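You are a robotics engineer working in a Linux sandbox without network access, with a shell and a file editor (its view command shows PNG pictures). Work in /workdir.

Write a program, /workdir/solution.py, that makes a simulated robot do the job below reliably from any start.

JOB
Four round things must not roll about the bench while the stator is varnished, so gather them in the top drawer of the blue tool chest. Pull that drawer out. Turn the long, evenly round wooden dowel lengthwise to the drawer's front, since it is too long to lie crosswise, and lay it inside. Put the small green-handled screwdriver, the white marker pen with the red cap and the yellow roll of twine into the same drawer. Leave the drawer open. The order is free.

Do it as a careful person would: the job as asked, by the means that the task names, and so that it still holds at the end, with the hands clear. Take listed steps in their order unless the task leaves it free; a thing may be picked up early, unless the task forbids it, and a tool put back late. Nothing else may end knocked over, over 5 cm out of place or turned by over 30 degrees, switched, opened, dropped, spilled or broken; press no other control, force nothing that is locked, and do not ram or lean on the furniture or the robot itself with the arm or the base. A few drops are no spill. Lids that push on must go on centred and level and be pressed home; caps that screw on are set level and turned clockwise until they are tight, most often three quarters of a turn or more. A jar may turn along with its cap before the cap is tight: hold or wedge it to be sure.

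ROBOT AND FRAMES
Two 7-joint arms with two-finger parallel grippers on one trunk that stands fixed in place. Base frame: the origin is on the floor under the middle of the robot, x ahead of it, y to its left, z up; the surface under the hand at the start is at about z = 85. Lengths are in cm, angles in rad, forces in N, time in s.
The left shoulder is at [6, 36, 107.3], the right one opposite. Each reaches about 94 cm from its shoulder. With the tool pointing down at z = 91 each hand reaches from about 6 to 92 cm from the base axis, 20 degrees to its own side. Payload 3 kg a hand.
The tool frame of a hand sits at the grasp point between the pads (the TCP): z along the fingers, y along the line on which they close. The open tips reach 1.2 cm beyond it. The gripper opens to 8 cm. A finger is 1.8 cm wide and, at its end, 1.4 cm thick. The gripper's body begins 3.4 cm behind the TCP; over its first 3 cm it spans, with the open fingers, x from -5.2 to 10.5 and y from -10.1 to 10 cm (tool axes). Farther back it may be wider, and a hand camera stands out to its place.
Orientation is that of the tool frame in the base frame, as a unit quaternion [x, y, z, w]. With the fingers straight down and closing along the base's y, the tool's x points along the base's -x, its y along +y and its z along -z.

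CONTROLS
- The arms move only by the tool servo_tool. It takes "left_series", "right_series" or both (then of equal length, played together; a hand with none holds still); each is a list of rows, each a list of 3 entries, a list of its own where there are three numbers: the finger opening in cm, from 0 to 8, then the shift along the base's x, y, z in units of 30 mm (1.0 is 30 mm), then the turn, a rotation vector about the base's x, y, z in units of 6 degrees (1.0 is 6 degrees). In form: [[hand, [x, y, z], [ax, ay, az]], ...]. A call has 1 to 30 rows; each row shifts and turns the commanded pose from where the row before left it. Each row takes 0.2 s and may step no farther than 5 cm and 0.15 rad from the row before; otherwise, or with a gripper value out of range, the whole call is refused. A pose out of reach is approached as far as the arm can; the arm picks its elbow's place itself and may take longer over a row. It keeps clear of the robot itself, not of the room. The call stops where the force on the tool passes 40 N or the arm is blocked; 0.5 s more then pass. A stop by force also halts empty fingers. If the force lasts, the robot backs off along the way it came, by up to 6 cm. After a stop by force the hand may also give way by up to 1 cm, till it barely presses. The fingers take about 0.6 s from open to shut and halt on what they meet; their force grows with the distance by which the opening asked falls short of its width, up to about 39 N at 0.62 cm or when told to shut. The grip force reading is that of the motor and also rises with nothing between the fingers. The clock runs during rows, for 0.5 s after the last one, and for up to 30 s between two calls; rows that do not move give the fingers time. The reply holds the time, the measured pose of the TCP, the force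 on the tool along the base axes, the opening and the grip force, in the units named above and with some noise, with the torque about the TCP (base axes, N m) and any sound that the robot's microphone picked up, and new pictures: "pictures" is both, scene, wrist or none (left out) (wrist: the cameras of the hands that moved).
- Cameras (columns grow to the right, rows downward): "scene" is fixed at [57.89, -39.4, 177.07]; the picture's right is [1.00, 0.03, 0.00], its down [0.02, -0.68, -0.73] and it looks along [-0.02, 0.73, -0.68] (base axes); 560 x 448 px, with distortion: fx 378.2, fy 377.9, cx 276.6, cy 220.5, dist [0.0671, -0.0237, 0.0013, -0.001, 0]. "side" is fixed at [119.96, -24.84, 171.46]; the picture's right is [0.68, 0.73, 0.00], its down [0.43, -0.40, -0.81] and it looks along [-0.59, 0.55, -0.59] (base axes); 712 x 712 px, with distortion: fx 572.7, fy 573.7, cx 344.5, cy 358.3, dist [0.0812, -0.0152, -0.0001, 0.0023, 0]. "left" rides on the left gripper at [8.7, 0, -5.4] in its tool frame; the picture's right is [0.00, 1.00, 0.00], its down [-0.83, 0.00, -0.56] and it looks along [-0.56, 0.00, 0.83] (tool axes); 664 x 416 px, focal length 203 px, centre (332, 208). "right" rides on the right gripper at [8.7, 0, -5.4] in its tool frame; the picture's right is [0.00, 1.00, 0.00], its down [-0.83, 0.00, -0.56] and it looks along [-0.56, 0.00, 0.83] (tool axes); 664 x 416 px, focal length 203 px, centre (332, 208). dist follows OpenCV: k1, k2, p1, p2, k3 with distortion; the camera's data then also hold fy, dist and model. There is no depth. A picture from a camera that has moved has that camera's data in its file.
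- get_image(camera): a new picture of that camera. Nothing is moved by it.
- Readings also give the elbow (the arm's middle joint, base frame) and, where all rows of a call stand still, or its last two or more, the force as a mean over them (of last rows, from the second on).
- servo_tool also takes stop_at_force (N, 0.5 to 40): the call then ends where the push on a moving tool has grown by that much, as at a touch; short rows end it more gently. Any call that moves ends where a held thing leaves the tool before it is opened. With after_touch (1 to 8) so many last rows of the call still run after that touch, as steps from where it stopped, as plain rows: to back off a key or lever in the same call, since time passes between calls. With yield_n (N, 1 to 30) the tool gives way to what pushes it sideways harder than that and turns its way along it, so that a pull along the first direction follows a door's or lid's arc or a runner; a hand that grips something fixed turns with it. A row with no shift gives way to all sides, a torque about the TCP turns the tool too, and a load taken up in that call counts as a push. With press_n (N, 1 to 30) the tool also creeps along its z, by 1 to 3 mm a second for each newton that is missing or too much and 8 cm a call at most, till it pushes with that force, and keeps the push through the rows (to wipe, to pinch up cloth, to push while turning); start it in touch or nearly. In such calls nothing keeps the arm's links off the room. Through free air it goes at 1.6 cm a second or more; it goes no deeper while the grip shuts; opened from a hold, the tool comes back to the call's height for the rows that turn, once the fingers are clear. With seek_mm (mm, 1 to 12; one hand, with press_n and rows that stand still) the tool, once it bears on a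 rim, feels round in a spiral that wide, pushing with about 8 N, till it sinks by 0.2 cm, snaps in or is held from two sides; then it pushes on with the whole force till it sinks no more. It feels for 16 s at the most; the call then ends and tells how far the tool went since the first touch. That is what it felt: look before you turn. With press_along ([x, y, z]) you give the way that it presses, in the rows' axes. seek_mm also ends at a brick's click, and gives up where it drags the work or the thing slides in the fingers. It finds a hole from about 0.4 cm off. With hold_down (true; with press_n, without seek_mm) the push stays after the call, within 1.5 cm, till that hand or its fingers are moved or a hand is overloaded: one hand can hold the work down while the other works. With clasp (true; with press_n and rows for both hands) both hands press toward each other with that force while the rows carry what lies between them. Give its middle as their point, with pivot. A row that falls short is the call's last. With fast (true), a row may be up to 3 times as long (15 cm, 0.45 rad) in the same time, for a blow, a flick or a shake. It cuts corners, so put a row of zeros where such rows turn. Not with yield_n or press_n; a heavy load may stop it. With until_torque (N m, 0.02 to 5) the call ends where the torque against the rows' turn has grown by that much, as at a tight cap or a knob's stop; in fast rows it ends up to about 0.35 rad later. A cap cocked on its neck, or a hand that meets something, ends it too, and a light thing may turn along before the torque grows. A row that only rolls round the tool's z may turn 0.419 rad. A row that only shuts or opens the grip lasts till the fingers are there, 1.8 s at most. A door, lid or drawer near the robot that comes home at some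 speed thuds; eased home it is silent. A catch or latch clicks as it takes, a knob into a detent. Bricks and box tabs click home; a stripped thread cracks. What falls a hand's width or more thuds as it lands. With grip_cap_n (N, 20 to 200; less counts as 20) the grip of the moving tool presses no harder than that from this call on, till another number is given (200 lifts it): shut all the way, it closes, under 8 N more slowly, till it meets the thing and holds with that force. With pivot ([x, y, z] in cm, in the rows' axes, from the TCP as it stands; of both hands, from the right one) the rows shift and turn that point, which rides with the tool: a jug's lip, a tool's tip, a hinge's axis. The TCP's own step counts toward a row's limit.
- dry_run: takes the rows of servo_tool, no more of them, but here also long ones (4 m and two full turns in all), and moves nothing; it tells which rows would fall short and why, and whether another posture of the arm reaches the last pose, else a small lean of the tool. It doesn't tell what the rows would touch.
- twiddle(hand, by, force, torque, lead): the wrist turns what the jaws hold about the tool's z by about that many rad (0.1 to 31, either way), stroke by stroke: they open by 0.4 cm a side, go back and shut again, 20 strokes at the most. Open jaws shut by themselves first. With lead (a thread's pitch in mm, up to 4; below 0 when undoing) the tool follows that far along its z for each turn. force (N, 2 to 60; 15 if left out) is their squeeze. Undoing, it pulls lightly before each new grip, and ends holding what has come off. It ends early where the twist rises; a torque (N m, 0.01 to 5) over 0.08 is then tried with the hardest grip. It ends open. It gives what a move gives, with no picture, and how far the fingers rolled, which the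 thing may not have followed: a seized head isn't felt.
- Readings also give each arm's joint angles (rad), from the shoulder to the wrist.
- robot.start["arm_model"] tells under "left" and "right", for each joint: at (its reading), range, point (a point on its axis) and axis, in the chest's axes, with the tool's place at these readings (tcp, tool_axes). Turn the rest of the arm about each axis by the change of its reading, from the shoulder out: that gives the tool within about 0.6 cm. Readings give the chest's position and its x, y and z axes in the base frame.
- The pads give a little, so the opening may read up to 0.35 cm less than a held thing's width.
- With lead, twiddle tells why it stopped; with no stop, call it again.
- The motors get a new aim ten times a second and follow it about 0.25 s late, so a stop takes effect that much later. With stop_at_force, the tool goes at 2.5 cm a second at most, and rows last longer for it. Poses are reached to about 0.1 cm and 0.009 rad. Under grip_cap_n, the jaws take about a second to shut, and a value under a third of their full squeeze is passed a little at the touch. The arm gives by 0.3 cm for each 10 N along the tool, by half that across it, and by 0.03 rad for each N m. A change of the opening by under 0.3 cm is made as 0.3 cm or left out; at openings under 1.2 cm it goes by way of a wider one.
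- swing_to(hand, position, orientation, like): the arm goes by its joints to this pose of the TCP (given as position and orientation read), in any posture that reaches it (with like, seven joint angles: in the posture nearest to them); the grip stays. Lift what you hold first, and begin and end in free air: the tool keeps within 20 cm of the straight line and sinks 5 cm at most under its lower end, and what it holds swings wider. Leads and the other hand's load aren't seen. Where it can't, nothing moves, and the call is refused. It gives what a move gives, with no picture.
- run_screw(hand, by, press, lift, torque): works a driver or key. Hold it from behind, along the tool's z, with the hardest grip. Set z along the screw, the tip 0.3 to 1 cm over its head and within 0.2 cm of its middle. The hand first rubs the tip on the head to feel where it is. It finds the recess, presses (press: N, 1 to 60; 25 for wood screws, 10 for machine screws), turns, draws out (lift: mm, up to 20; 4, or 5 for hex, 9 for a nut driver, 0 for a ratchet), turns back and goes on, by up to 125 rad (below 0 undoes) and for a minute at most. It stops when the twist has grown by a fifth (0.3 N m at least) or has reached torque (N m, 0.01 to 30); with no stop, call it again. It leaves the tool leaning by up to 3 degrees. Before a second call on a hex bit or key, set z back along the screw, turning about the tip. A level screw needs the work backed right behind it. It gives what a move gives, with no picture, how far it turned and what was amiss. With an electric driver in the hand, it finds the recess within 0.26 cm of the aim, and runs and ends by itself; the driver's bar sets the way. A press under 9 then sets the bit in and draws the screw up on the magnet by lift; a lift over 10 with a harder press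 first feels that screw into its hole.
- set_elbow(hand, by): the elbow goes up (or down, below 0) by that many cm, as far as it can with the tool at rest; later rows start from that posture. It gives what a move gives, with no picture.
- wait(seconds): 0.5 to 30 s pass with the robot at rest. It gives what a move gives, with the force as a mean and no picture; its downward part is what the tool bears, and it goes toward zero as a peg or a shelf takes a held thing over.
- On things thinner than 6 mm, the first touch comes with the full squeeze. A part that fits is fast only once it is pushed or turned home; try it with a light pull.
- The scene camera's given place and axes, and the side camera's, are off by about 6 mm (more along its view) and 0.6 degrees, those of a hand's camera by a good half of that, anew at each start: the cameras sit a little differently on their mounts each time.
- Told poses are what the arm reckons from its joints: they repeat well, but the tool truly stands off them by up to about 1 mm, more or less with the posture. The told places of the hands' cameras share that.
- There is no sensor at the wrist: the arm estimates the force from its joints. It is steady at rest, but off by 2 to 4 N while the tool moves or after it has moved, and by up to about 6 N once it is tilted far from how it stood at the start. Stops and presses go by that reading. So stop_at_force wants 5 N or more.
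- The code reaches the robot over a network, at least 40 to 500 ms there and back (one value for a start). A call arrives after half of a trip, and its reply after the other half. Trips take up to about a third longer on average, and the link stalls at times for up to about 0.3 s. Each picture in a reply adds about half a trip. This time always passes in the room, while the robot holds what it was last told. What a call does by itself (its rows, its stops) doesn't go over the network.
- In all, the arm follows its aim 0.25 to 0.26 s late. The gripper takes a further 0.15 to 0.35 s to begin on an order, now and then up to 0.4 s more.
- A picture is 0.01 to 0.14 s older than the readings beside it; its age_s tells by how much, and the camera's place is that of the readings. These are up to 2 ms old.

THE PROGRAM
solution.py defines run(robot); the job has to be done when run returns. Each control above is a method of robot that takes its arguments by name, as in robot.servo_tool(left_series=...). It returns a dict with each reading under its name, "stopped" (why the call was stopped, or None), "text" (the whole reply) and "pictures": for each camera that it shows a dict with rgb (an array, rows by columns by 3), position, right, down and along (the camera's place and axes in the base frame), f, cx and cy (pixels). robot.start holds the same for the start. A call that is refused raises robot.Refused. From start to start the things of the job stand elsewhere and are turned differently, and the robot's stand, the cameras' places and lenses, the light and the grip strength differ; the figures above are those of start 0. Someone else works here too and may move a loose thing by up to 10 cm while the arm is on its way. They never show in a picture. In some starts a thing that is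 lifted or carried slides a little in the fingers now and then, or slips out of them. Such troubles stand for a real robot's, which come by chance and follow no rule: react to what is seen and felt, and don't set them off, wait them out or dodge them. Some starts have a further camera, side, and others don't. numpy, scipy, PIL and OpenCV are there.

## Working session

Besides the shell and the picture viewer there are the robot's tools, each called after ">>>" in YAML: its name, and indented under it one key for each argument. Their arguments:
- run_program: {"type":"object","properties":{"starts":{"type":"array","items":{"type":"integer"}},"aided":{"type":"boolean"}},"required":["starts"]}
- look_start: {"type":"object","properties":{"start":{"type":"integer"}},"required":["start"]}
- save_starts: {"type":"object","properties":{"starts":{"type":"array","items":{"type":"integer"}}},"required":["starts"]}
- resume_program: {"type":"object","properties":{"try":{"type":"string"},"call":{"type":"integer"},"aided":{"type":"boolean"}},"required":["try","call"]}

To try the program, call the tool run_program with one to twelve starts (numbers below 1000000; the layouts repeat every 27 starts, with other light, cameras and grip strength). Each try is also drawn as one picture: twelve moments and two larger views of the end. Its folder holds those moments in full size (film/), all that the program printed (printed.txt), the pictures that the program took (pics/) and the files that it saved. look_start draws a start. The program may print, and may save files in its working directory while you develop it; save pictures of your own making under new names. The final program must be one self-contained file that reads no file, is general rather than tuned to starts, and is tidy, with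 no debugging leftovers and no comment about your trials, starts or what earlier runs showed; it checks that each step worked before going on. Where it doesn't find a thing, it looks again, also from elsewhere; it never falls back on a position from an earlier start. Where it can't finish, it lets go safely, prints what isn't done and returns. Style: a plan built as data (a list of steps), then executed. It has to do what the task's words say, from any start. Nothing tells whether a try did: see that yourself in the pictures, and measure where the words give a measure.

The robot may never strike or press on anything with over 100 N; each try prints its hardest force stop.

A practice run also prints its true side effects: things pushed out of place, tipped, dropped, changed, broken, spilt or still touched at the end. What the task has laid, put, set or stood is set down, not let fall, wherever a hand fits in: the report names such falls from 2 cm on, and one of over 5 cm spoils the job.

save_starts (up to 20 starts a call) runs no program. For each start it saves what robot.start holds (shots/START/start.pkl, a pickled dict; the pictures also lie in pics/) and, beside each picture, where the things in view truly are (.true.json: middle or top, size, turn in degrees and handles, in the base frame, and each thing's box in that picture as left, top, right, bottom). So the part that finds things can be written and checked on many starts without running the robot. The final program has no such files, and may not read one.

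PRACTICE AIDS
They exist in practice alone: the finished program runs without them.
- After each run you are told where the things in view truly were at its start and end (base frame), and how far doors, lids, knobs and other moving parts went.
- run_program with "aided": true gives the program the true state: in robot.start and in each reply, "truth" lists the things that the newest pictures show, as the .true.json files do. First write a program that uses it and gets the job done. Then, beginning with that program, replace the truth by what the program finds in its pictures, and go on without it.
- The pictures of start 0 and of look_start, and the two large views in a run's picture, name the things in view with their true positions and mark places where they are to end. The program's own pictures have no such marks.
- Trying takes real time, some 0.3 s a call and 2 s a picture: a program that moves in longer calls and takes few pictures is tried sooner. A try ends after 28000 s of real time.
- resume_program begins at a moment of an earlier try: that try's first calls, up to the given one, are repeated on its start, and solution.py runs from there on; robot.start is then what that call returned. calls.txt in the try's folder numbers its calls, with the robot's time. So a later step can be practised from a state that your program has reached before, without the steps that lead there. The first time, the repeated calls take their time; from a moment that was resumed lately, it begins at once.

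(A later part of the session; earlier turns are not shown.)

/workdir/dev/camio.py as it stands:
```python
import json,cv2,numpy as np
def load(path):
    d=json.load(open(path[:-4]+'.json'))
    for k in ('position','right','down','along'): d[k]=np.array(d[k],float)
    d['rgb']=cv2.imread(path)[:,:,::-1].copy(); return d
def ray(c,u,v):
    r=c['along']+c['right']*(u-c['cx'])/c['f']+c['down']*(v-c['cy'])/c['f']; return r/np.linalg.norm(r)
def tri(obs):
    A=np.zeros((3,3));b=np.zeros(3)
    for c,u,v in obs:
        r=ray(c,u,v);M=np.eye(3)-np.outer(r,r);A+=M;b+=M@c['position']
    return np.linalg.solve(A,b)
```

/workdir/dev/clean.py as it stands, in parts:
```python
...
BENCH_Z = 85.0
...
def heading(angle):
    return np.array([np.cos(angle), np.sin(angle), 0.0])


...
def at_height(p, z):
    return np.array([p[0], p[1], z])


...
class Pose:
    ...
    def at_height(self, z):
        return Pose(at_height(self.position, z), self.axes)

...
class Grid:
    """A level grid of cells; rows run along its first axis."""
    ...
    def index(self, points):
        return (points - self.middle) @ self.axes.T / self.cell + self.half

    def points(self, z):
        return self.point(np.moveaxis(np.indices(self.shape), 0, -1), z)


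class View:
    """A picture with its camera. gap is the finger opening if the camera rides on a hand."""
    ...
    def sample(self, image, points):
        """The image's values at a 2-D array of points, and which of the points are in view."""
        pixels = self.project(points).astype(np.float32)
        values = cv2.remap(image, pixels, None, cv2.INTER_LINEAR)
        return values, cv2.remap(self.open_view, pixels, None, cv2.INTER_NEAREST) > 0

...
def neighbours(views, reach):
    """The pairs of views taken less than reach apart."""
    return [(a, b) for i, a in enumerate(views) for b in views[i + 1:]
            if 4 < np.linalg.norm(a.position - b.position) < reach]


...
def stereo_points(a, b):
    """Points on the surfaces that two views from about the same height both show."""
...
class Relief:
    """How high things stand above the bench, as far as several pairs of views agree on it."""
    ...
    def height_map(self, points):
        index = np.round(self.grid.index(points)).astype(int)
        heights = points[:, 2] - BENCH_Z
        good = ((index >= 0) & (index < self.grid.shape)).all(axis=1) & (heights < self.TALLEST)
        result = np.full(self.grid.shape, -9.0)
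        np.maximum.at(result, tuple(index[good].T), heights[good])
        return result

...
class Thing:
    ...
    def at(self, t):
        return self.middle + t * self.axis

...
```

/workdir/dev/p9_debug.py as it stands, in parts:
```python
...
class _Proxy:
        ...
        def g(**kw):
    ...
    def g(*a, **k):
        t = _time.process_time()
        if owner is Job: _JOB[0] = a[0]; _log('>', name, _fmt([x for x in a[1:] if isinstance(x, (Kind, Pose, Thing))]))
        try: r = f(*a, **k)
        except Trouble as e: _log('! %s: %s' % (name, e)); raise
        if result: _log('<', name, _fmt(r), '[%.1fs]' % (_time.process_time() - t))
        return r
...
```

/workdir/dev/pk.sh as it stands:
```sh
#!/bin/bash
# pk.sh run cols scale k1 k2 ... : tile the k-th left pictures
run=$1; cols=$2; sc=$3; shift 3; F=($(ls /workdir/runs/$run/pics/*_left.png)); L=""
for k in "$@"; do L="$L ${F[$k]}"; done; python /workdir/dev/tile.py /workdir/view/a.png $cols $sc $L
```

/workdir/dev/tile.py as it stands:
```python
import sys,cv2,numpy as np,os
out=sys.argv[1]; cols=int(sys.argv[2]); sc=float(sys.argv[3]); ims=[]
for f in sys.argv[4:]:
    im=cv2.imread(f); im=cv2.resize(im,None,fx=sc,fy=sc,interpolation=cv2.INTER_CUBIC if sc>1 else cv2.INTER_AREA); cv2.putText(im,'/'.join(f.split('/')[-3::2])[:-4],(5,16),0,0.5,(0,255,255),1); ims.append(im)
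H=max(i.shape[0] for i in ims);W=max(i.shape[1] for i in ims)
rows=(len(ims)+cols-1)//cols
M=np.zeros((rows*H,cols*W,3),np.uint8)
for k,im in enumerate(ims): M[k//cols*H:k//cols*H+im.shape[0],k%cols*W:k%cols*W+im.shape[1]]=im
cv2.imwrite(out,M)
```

```bash
cd /workdir/runs && show(){ sed -n "$2,$3p" $1/log.txt | grep -v "pic k\|^> look_at\|f0.[0-2][0-9] err\|place cost\|no more pl\|^> leave\|^> sight\|measure_drawer\|set_elbow" | sed 's/ q\[[^]]*\]//; s/ e\[[^]]*\]//; s/stopped in row/row/; s/; the commanded.*//' | cut -c1-150; }
n=$(grep -n "held thing left" 012_start2002/log.txt | head -1 | cut -d: -f1); echo == 2002; show 012_start2002 $((n-10)) $((n+1))
echo == 2008; grep -n "INJECT\|^! [sl]\|^< grasp\|> hover\|TRUE moved\|reach" 012_start2008/log.txt | cut -c1-260
echo == 2019; grep -n "INJECT\|^! st\|^< grasp\|> hover\|TRUE moved\|TOUCH\|> put" 012_start2019/log.txt | sed 's/ q\[[^]]*\]//; s/ e\[[^]]*\]//; s/stopped in row/row/; s/; the commanded.*//' | cut -c1-150 | head -24
echo == 2013; grep -n "INJECT\|^< grasp\|> hover\|TRUE moved\|TOUCH\|> put" 012_start2013/log.txt | sed 's/ q\[[^]]*\]//; s/ e\[[^]]*\]//; s/stopped in row/row/; s/; the commanded.*//' | cut -c1-150 | sed -n 6,26p
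```

```text
== 2002
< grasp Grasp(t0.3 way1 p0 r0 k0 play3.0 run7) [0.1s]
> hover (marker [41.92 34.35 85.93] yaw68 f0.83 err(0.1 0.2 0.0 -1))
  #98 t224 n14  p[ 41.98  34.71 120.02][43.83 -7.47 35.02] F[ 0.  2. -1.] gap4.79/0 
  #100 t236 n28 {'stop_': 12} p[42.04 34.66 93.3 ][43.84 -7.4   8.3 ] F[0. 1. 2.] gap4.79/0 
< refine ['refine_lying', 'hover'] marker [42.02 34.31 85.93] yaw67 f0.80 err(0.1 0.1 0.0 -2) moved 0.19 
  #102 t240 n18 {'stop_': 7} p[42.08 34.59 86.47][43.88 -7.33  1.47] F[-1. -0.  2.] gap4.79/0 
  #103 t243 n3  p[42.09 34.65 86.48][43.82 -7.35  1.48] F[ 0. -0.  2.] gap1.60/34 
  #104 t245 n4  p[42.05 34.58 93.4 ][43.9  -7.35  8.4 ] F[-0.  0.  1.] gap0.00/24 row 4 (left hand): the held thing left the tool
! leave: the left arm was stopped: row 4 (left hand): the held thing left the tool
== 2008
96:< grasp Grasp(t-5.5 way-1 p0 r0 k0 play3.0 run7) [1.8s]
97:> hover (screwd [61.63  4.37 86.05] yaw-151 f0.83 err(-0.5 -0.0 -0.0 0))
143:< grasp Grasp(t0.3 way1 p0 r0 k0 play3.0 run7) [0.1s]
144:> hover (marker [44.61 17.88 85.93] yaw134 f0.78 err(-0.2 -0.1 0.0 0))
158:INJECT drop marker pen [28.42 -9.23 34.98]
162:! stow: injected drop
170:  TRUE moved marker pen [44.4 18.  85.9] -> [54.5 40.6 85.9] -178.0
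211:< grasp Grasp(t-0.7 way-1 p15 r0 k18 play3.0 run7) [8.2s]
212:> hover (marker [54.82 40.71 85.93] yaw-179 f0.67 err(-0.3 -0.1 0.0 -1))
233:  TRUE moved marker pen [54.5 40.6 85.9] -> [54.5 40.1 85.9] -158.0
257:< grasp Grasp(t-0.7 way-1 p15 r0 k0 play3.0 run7) [5.6s]
258:> hover (marker [54.91 40.33 85.93] yaw-159 f0.66 err(-0.5 -0.1 0.0 -1))
290:  TRUE moved marker pen [ 64.5  56.6 107.9] -> [ 64.1  56.9 107.8] 61.0
311:< grasp Grasp(t-1.5 way-1 p0 r0 k0 play3.0 run7) [13.6s]
312:> hover (roll o [72.36 21.86 87.75] yaw-30 f0.67 err(0.4 0.2 0.0 -4))
327:INJECT drop roll of twine [ 6.43 -4.38 35.12]
331:! stow: injected drop
339:  TRUE moved lacing twine roll [71.9 21.9 87.7] -> [ 70.7  55.5 109.7] -31.0
362:< grasp Grasp(t2.0 way-1 p45 r12 k0 play3.0 run7) [2.5s]
363:> hover (roll o [ 71.77  57.33 109.75] yaw-122 f0.64 err(2.1 0.0 0.0 -1))
365:! hover: a pose is out of the left arm's reach
366:! pick: a pose is out of the left arm's reach
367:! stow: a pose is out of the left arm's reach
386:< grasp Grasp(t2.0 way-1 p45 r12 k0 play3.0 run7) [2.4s]
387:> hover (roll o [ 71.82  57.29 109.75] yaw-122 f0.64 err(2.1 -0.0 0.0 -1))
389:! hover: a pose is out of the left arm's reach
390:! pick: a pose is out of the left arm's reach
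391:! stow: a pose is out of the left arm's reach
432:< grasp Grasp(t0.0 way1 p0 r0 k0 play3.0 run7) [4.8s]
433:> hover (wooden [68.47 26.65 86.38] yaw58 f0.83 err(0.2 -0.1 0.1 -0))
500:< grasp Grasp(t1.5 way1 p0 r0 k0 play1.6 run7) [1.0s]
501:> hover (roll o [ 70.99  55.92 109.75] yaw-122 f0.74 err(0.5 -0.0 0.0 -1))
== 2019
59:  #48 t108 n14 {'stop_': 8} p[ 71.33  35.07 109.63][20.63  0.03 24.63] F[-5.  0.  0.] gap2.40/41 row 13 (left hand): TOUCH
87:< grasp Grasp(t4.5 way-1 p0 r0 k0 play3.0 run7) [4.9s]
88:> hover (screwd [58.84 -3.33 86.05] yaw154 f0.89 err(-0.1 -0.0 -0.0 0))
102:> put_down ()
109:  #76 t197 n17 {'stop_': 5} p[53.14 25.18 86.33][ 38.52 -10.39   1.33] F[-1.  0.  1.] gap0.24/41 row 8 (left hand): TOUCH
122:  TRUE moved small screwdriver [57.5 25.2 86. ] -> [57.4 25.7 86. ] -180.0
132:< grasp Grasp(t-5.5 way-1 p0 r0 k0 play3.0 run7) [1.1s]
133:> hover (screwd [57.54 25.65 86.05] yaw180 f0.85 err(-0.1 0.1 0.0 0))
149:INJECT drop screwdriver [ 14.75 -16.1   39.63]
153:! stow: injected drop
161:  TRUE moved small screwdriver [57.4 25.7 86. ] -> [ 67.   56.3 108. ] 59.0
196:< grasp None [6.1s]
228:! stow: there is no room to grasp the screwdriver
255:< grasp Grasp(t-0.7 way1 p0 r0 k0 play3.0 run7) [6.7s]
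256:> hover (marker [56.65 10.78 85.93] yaw74 f0.82 err(-0.0 0.0 0.0 -1))
270:INJECT drop marker pen [  7.08 -10.1   34.9 ]
274:! stow: injected drop
282:  TRUE moved marker pen [56.7 10.8 85.9] -> [ 69.2  51.2 107.9] -122.0
307:< grasp Grasp(t-0.7 way1 p0 r0 k0 play1.6 run7) [2.8s]
308:> hover (marker [ 69.55  51.52 107.93] yaw-123 f0.74 err(-0.5 0.1 0.0 -1))
324:  #169 t417 n20 {'stop_': 5} p[ 69.58  51.88 108.65][  7.17 -10.19  23.65] F[-3.  0. -2.] gap1.57/41 row 8 (left hand): TOUCH
364:< grasp Grasp(t-1.5 way-1 p0 r0 k0 play3.0 run7) [32.8s]
365:> hover (roll o [77.09 16.67 87.75] yaw-29 f0.67 err(0.3 -0.1 0.0 -3))
383:  #193 t505 n19 {'stop_': 5} p[ 75.17  49.68 110.11][ 6.15 -4.27 25.11] F[-2.  0.  1.] gap4.56/39 row 7 (left hand): TOUCH
== 2013
133:< grasp Grasp(t-5.5 way-1 p0 r0 k0 play3.0 run7) [1.3s]
134:> hover (screwd [55.41 17.18 86.05] yaw0 f0.69 err(0.0 0.1 0.0 -1))
152:  #96 t245 n20 {'stop_': 5} p[ 51.75  62.23 108.68][ 11.04 -16.24  23.68] F[ 0. -1.  1.] gap1.88/39 row 8 (left hand): TOUCH
180:< grasp Grasp(t0.3 way1 p0 r0 k0 play3.0 run7) [0.2s]
181:> hover (marker [42.16 28.32 85.93] yaw36 f0.85 err(0.1 0.2 0.0 0))
186:  TRUE moved marker pen [42.2 28.1 85.9] -> [42.3 22.1 85.8] 34.0
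205:< grasp Grasp(t0.3 way1 p0 r0 k0 play3.0 run7) [0.2s]
206:> hover (marker [42.3  22.35 85.93] yaw35 f0.84 err(0.1 0.2 0.1 1))
220:INJECT drop marker pen [28.88 -7.54 34.96]
232:  TRUE moved marker pen [42.3 22.1 85.8] -> [56.9 48.4 86. ] 130.0
247:< grasp None [4.2s]
296:< grasp Grasp(t1.5 way1 p0 r0 k0 play3.0 run7) [15.8s]
297:> hover (roll o [67.1  26.91 87.75] yaw154 f0.67 err(0.2 0.1 0.0 -0))
312:INJECT drop roll of twine [32.24 12.43 35.  ]
324:  TRUE moved lacing twine roll [66.9 26.9 87.7] -> [67.2 16.8 87.7] -91.0
353:< grasp Grasp(t1.5 way1 p0 r0 k0 play3.0 run7) [24.2s]
354:> hover (roll o [67.33 16.9  87.75] yaw2 f0.63 err(0.1 0.1 0.0 3))
372:  #199 t515 n19 {'stop_': 5} p[ 62.87  61.32 109.75][ 6.05 -6.26 24.75] F[ 0. -0.  1.] gap4.55/38 row 12 (left hand): TOUCH
426:< grasp Grasp(t0.0 way-1 p0 r0 k0 play3.0 run7) [3.1s]
427:> hover (wooden [63.42 31.56 86.38] yaw58 f0.84 err(0.1 0.1 0.1 0))
446:  #224 t574 n19 {'stop_': 5} p[ 71.29  50.7  108.43][10.76  6.44 23.43] F[-0. -0.  2.] gap2.74/39 row 9 (left hand): TOUCH
```

```bash
cd /workdir/runs && grep -n "pic k\|INJECT\|> hover" 012_start2008/log.txt | sed -n 24,44p | cut -c1-60 | tr '\n' ';'; cd ../dev; ./pk.sh 012_start2008 3 0.75 27 32 33 34 35 39
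```

```text
117:  #77 pic k21;127:  #82 pic k22;129:  #84 pic k23;140:  #86 pic k24;144:> hover (marker [44.61 17.88 85.93] yaw134 f0.78 err(-0.;148:  #90 pic k25;158:INJECT drop marker pen [28.42 -9.23 34.98];169:  #102 pic k26;172:  #104 pic k27;183:  #106 pic k28;212:> hover (marker [54.82 40.71 85.93] yaw-179 f0.67 err(-0;217:  #111 pic k29;232:  #121 pic k30;258:> hover (marker [54.91 40.33 85.93] yaw-159 f0.66 err(-0;263:  #126 pic k31;279:  #138 pic k32;289:  #143 pic k33;292:  #145 pic k34;303:  #147 pic k35;312:> hover (roll o [72.36 21.86 87.75] yaw-30 f0.67 err(0.4;316:  #151 pic k36;
```

View /workdir/view/a.png

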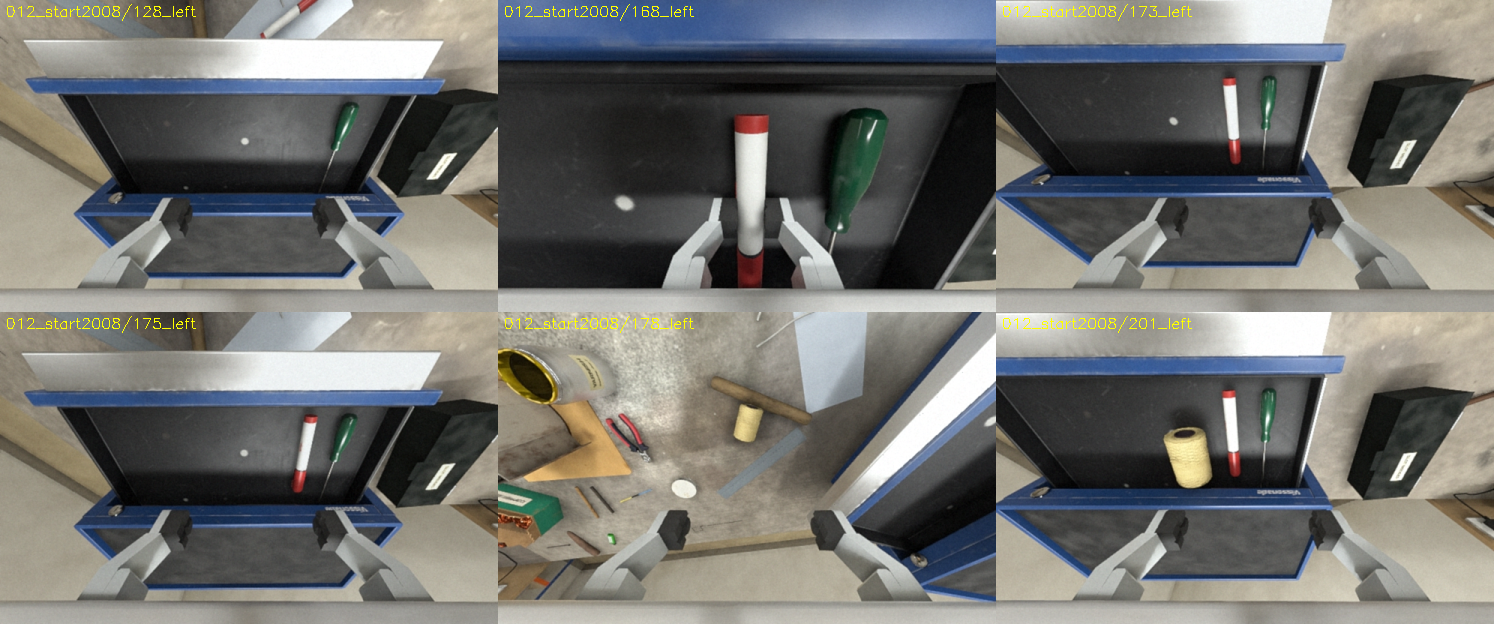

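```bash
cd /workdir/dev && cat > ov.py <<'E'
# overhead mosaic of the bench from a run's survey pictures
from lib import *
import camio
from PIL import Image
def load(f):
    j=json.load(open(f.replace('.png','.json'))); j['rgb']=np.array(Image.open(f).convert('RGB')); return j
out=[]
for run in sys.argv[1:]:
    F=sorted(glob.glob(f'/workdir/runs/{run}/pics/*_left.png'))[1:14]; z=np.load(f'/workdir/runs/{run}/state.npz')
    V=[View(load(f),8.0,z['err']) for f in F]; g=Grid((55,15),(35,38),0.1); P=g.points(85.1)
    best=np.full(g.shape,1e9); img=np.zeros(g.shape+(3,),np.uint8)
    for v in V:
        c,seen=v.sample(v.rgb,P); d=np.linalg.norm(P-v.position,axis=-1); m=seen&(d<best); img[m]=c[m]; best[m]=d[m]
    img=np.ascontiguousarray(img[::-1,::-1])
    def px(p): i=g.index(at_height(p,0)); return (int(g.shape[1]-1-i[1]),int(g.shape[0]-1-i[0]))
    for x in range(30,90,10):
        for y in range(-20,51,10): cv2.circle(img,px([x,y]),2,(255,0,255),-1)
        cv2.putText(img,str(x),px([x,52]),0,0.4,(255,255,0))
    for y in range(-20,51,10): cv2.putText(img,str(y),px([22,y]),0,0.4,(255,255,0))
    for l in open(f'/workdir/runs/{run}/log.txt'):
        m=re.match(r'< bench_path \(P\[([^]]*)\]',l)
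        if m: cv2.circle(img,px(np.array(m[1].split(),float)),20,(255,0,0),2)
    out.append(img)
Image.fromarray(np.hstack(out)).save('/workdir/view/a.png')
E
python ov.py 012_start2019 012_start2005
```

```text
(no output)
```

View /workdir/view/a.png

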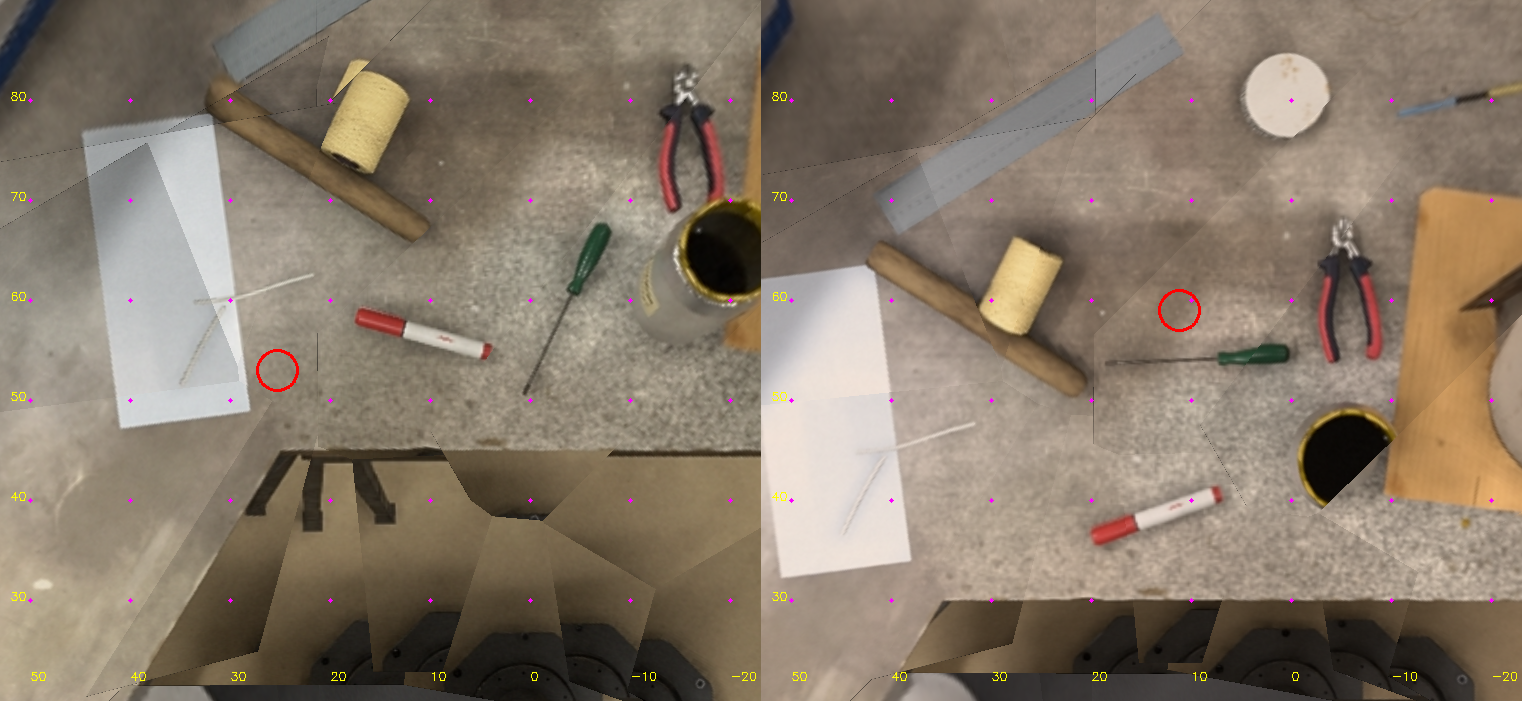

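```bash
cd /workdir/dev && cat > ov2.py <<'E'
from lib import *
from PIL import Image
def load(f):
    j=json.load(open(f.replace('.png','.json'))); j['rgb']=np.array(Image.open(f).convert('RGB')); return j
def streaks(views, grid):
    fine=Grid(grid.middle,(np.array(grid.shape)-1)*grid.cell/2,grid.cell/2)
    points=fine.points(BENCH_Z+0.2); total,count=0,1e-3
    for view in views:
        grey,seen=view.sample(np.log(view.grey()+10),points)
        weight=seen*np.exp(-np.linalg.norm(points-view.position,axis=-1)/8).astype(np.float32)*300
        total,count=total+weight*(grey-cv2.medianBlur(grey,5)),count+weight
    detail=np.clip(total/count,-0.12,0.12).astype(np.float32)
    best=0
    for a in np.radians(range(0,180,10)):
        k=np.zeros((21,21),np.float32); np.add.at(k,tuple(np.round(10+np.outer(np.linspace(-10,10,41),heading(a)[:2])).astype(int).T),1/41)
        best=np.maximum(best,cv2.filter2D(detail,-1,k))
    return best[::2,::2]
out=[]
for run in sys.argv[1:]:
    F=sorted(glob.glob(f'/workdir/runs/{run}/pics/*_left.png'))[1:14]; z=np.load(f'/workdir/runs/{run}/state.npz')
    V=[View(load(f),8.0,z['err']) for f in F]
    r=Relief.__new__(Relief); r.grid=Grid((60,10),(45,70),0.5)
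    maps=[r.height_map(stereo_points(*pair)) for a,b in neighbours(V,19) for pair in ((a,b),(b,a))]
    maps=np.sort(maps,axis=0); count=(maps>-9).sum(axis=0); usual=np.take_along_axis(maps,(-1-count//2)[None],axis=0)[0]
    level=(np.abs(maps)<0.6).sum(axis=0)
    s=streaks(V,r.grid); np.savez(f'/tmp/{run}.npz',s=s,level=level,usual=usual,count=count)
    img=np.dstack([np.clip(s/0.06,0,1)*255,np.clip(level/8,0,1)*150,(s>0.035)*255]).astype(np.uint8)[10:160,70:240][::-1,::-1]
    out.append(cv2.resize(img,None,fx=3,fy=3,interpolation=cv2.INTER_NEAREST))
Image.fromarray(np.vstack([np.hstack(out[:3]),np.hstack(out[3:])])).save('/workdir/view/a.png')
E
python ov2.py 012_start2019 012_start2005 012_start2000 011_start16 011_start18 011_start1057
```

```text
(no output)
```

View /workdir/view/a.png

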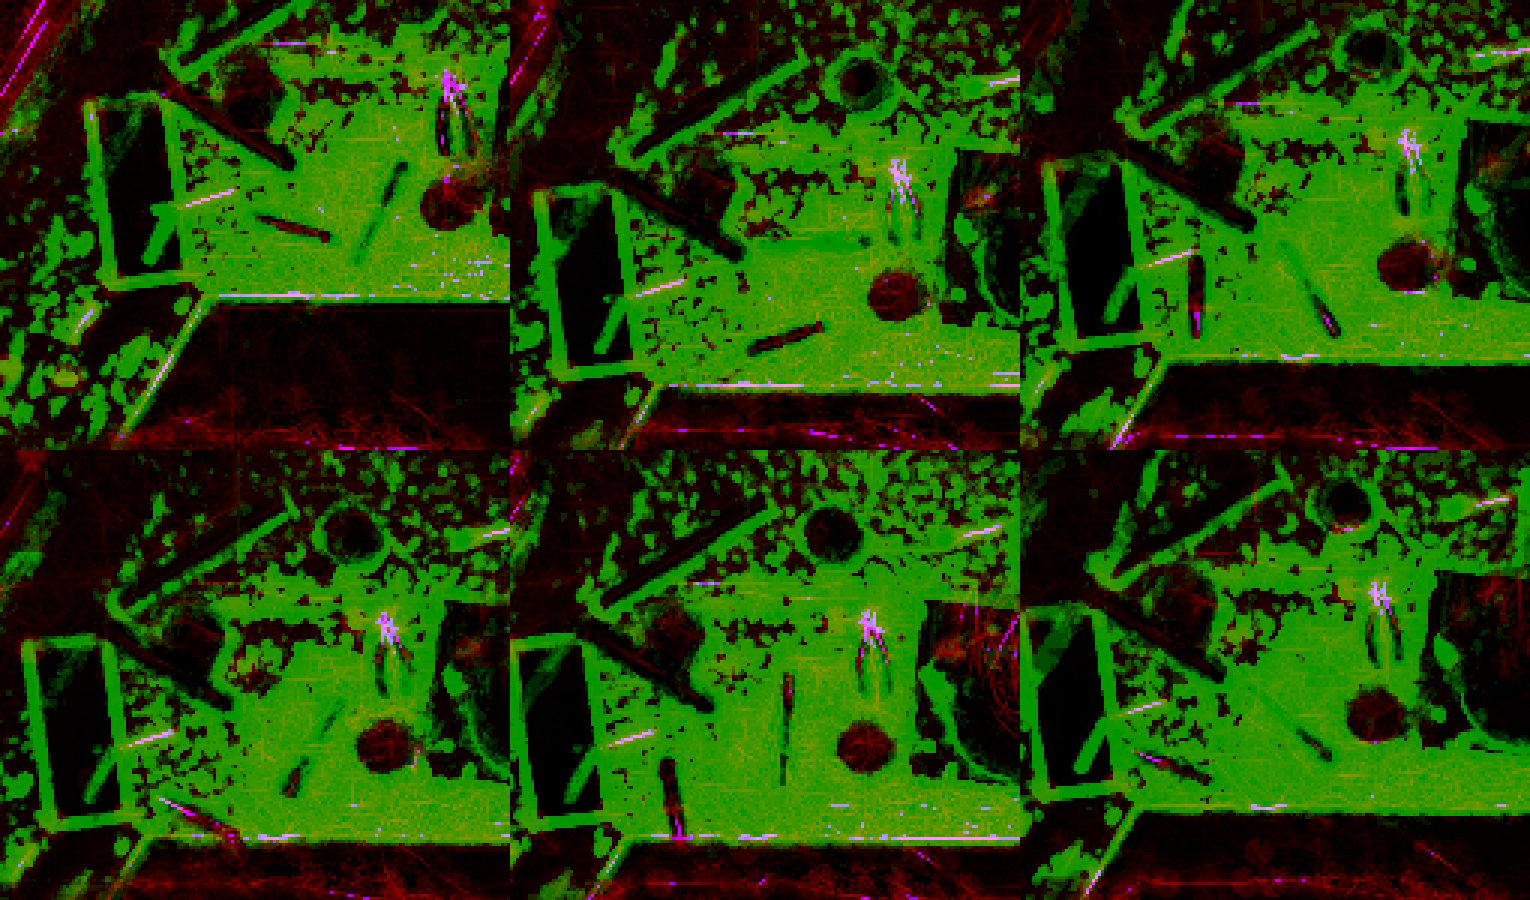

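```bash
cd /workdir/dev && cat > errs.py <<'E'
import sys,re,glob,collections,numpy as np
np.set_printoptions(precision=2,suppress=True,linewidth=170)
R=collections.defaultdict(list)
for p in sys.argv[1:]:
  for f in sorted(glob.glob(f'/workdir/runs/{p}*/log.txt')):
    stage=None
    for l in open(f):
        if l.startswith('> ') and l.split()[1] in('survey','inspect_drawer','sight_near'): stage=l.split()[1]
        m=re.match(r"< find_thing (\w+) .*? yaw(-?\d+) f(-?[\d.]+) err\(([^)]*)\)",l)
        if m and float(m[3])>0.5:
            e=np.array(m[4].split(),float); R[stage,m[1]].append((*np.abs(e[[0,1,3]]),f.split('/')[3]))
for k in sorted(R):
    v=np.array([x[:3] for x in R[k]]); i=np.argsort(-v[:,0])[:3]
    print(k,len(v),'p50',np.median(v,0),'p95',np.percentile(v,95,0),'max',v.max(0),[R[k][j][3] for j in i])
E
python errs.py 010 011 012; grep -h "find_thing roll" ../runs/012*/log.txt | grep 109.75 | grep -v "f0.[0-2]" | cut -c13-90 | uniq | head -20
```

```text
('inspect_drawer', 'marker') 144 p50 [0.3 0.1 0. ] p95 [0.5 0.3 1. ] max [0.5 0.3 2. ] ['010_start10', '010_start10', '010_start14']
('inspect_drawer', 'roll') 101 p50 [0.2 0.1 0. ] p95 [1.8 0.2 2. ] max [2.2 0.2 5. ] ['012_start2008', '012_start2019', '012_start2008']
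('inspect_drawer', 'screwd') 182 p50 [0.1 0.1 0. ] p95 [0.2 0.2 1. ] max [0.2 0.3 1. ] ['010_start1', '010_start1', '010_start1']
('inspect_drawer', 'wooden') 76 p50 [0.1 0.  0. ] p95 [0.2 0.2 1. ] max [0.3 0.2 1. ] ['012_start2013', '012_start2013', '010_start11']
('sight_near', 'marker') 51 p50 [0.1 0.1 0. ] p95 [0.25 0.3  1.  ] max [0.5 0.3 1. ] ['012_start2008', '010_start11', '012_start2008']
('sight_near', 'roll') 42 p50 [0.4 0.1 1.5] p95 [0.6 0.2 4. ] max [0.7 0.2 4. ] ['010_start11', '010_start10', '010_start15']
('sight_near', 'screwd') 47 p50 [0.1 0.1 0. ] p95 [ 60.6 128.8  45. ] max [ 60.8 129.   45. ] ['012_start2011', '012_start2011', '012_start2011']
('sight_near', 'wooden') 37 p50 [0.1 0.1 0. ] p95 [0.2 0.2 0. ] max [0.3 0.3 1. ] ['012_start2000', '010_start1', '010_start12']
('survey', 'marker') 44 p50 [0.1 0.1 0. ] p95 [0.2 0.3 1. ] max [0.2 0.3 2. ] ['010_start1', '010_start14', '011_start1057']
('survey', 'roll') 39 p50 [0.1 0.1 1. ] p95 [0.4 0.2 2. ] max [0.4 0.3 2. ] ['010_start10', '010_start11', '010_start14']
('survey', 'screwd') 32 p50 [0.1 0.1 0. ] p95 [0.3  0.14 1.  ] max [0.4 0.2 1. ] ['012_start2008', '010_start10', '011_start25']
('survey', 'wooden') 41 p50 [0.1 0.1 0. ] p95 [0.2 0.2 0. ] max [0.2 0.2 0. ] ['010_start12', '011_start18', '012_start2008']
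 roll o [ 64.83  63.99 109.75] yaw-126 f0.58 err(1.8 0.0 0.0 -5) [0.3s]
 roll o [ 63.87  62.49 109.75] yaw-121 f0.79 err(0.1 0.1 0.0 -0) [0.3s]
 roll o [ 63.9   62.56 109.75] yaw-122 f0.78 err(0.1 0.1 0.0 -1) [0.3s]
 roll o [ 63.86  62.58 109.75] yaw58 f0.76 err(0.1 0.1 0.0 -1) [0.3s]
 roll o [ 59.11  62.1  109.75] yaw-121 f0.87 err(0.2 0.1 0.0 1) [0.3s]
 roll o [ 59.15  62.15 109.75] yaw58 f0.83 err(0.2 0.1 0.0 0) [0.3s]
 roll o [ 59.11  62.09 109.75] yaw-122 f0.84 err(0.2 0.1 0.0 0) [0.6s]
 roll o [ 71.85  57.35 109.75] yaw58 f0.65 err(2.2 -0.0 0.0 -1) [0.3s]
 roll o [ 71.77  57.33 109.75] yaw-122 f0.64 err(2.1 0.0 0.0 -1) [0.3s]
 roll o [ 71.82  57.29 109.75] yaw-122 f0.64 err(2.1 -0.0 0.0 -1) [0.3s]
 roll o [ 70.97  55.93 109.75] yaw-122 f0.76 err(0.5 -0.0 0.0 -1) [0.5s]
 roll o [ 71.05  55.94 109.75] yaw-121 f0.75 err(0.6 -0.1 0.0 0) [0.3s]
 roll o [ 70.99  55.92 109.75] yaw-122 f0.74 err(0.5 -0.0 0.0 -1) [0.3s]
 roll o [ 71.21  55.91 109.75] yaw-121 f0.75 err(0.5 -0.1 0.0 -1) [0.3s]
 roll o [ 71.16  55.91 109.75] yaw-122 f0.75 err(0.5 -0.0 0.0 -2) [0.3s]
 roll o [ 58.77  66.87 109.75] yaw-122 f0.86 err(-0.1 0.1 0.0 -1) [0.3s]
 roll o [ 58.77  66.91 109.75] yaw-121 f0.89 err(-0.1 0.1 0.0 -0) [0.4s]
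 roll o [ 58.79  66.9  109.75] yaw59 f0.88 err(-0.1 0.1 0.0 0) [0.3s]
 roll o [ 58.81  66.9  109.75] yaw58 f0.88 err(-0.0 0.1 0.0 -1) [0.3s]
 roll o [ 58.76  66.9  109.75] yaw-121 f0.87 err(-0.1 0.1 0.0 -0) [0.4s]
```

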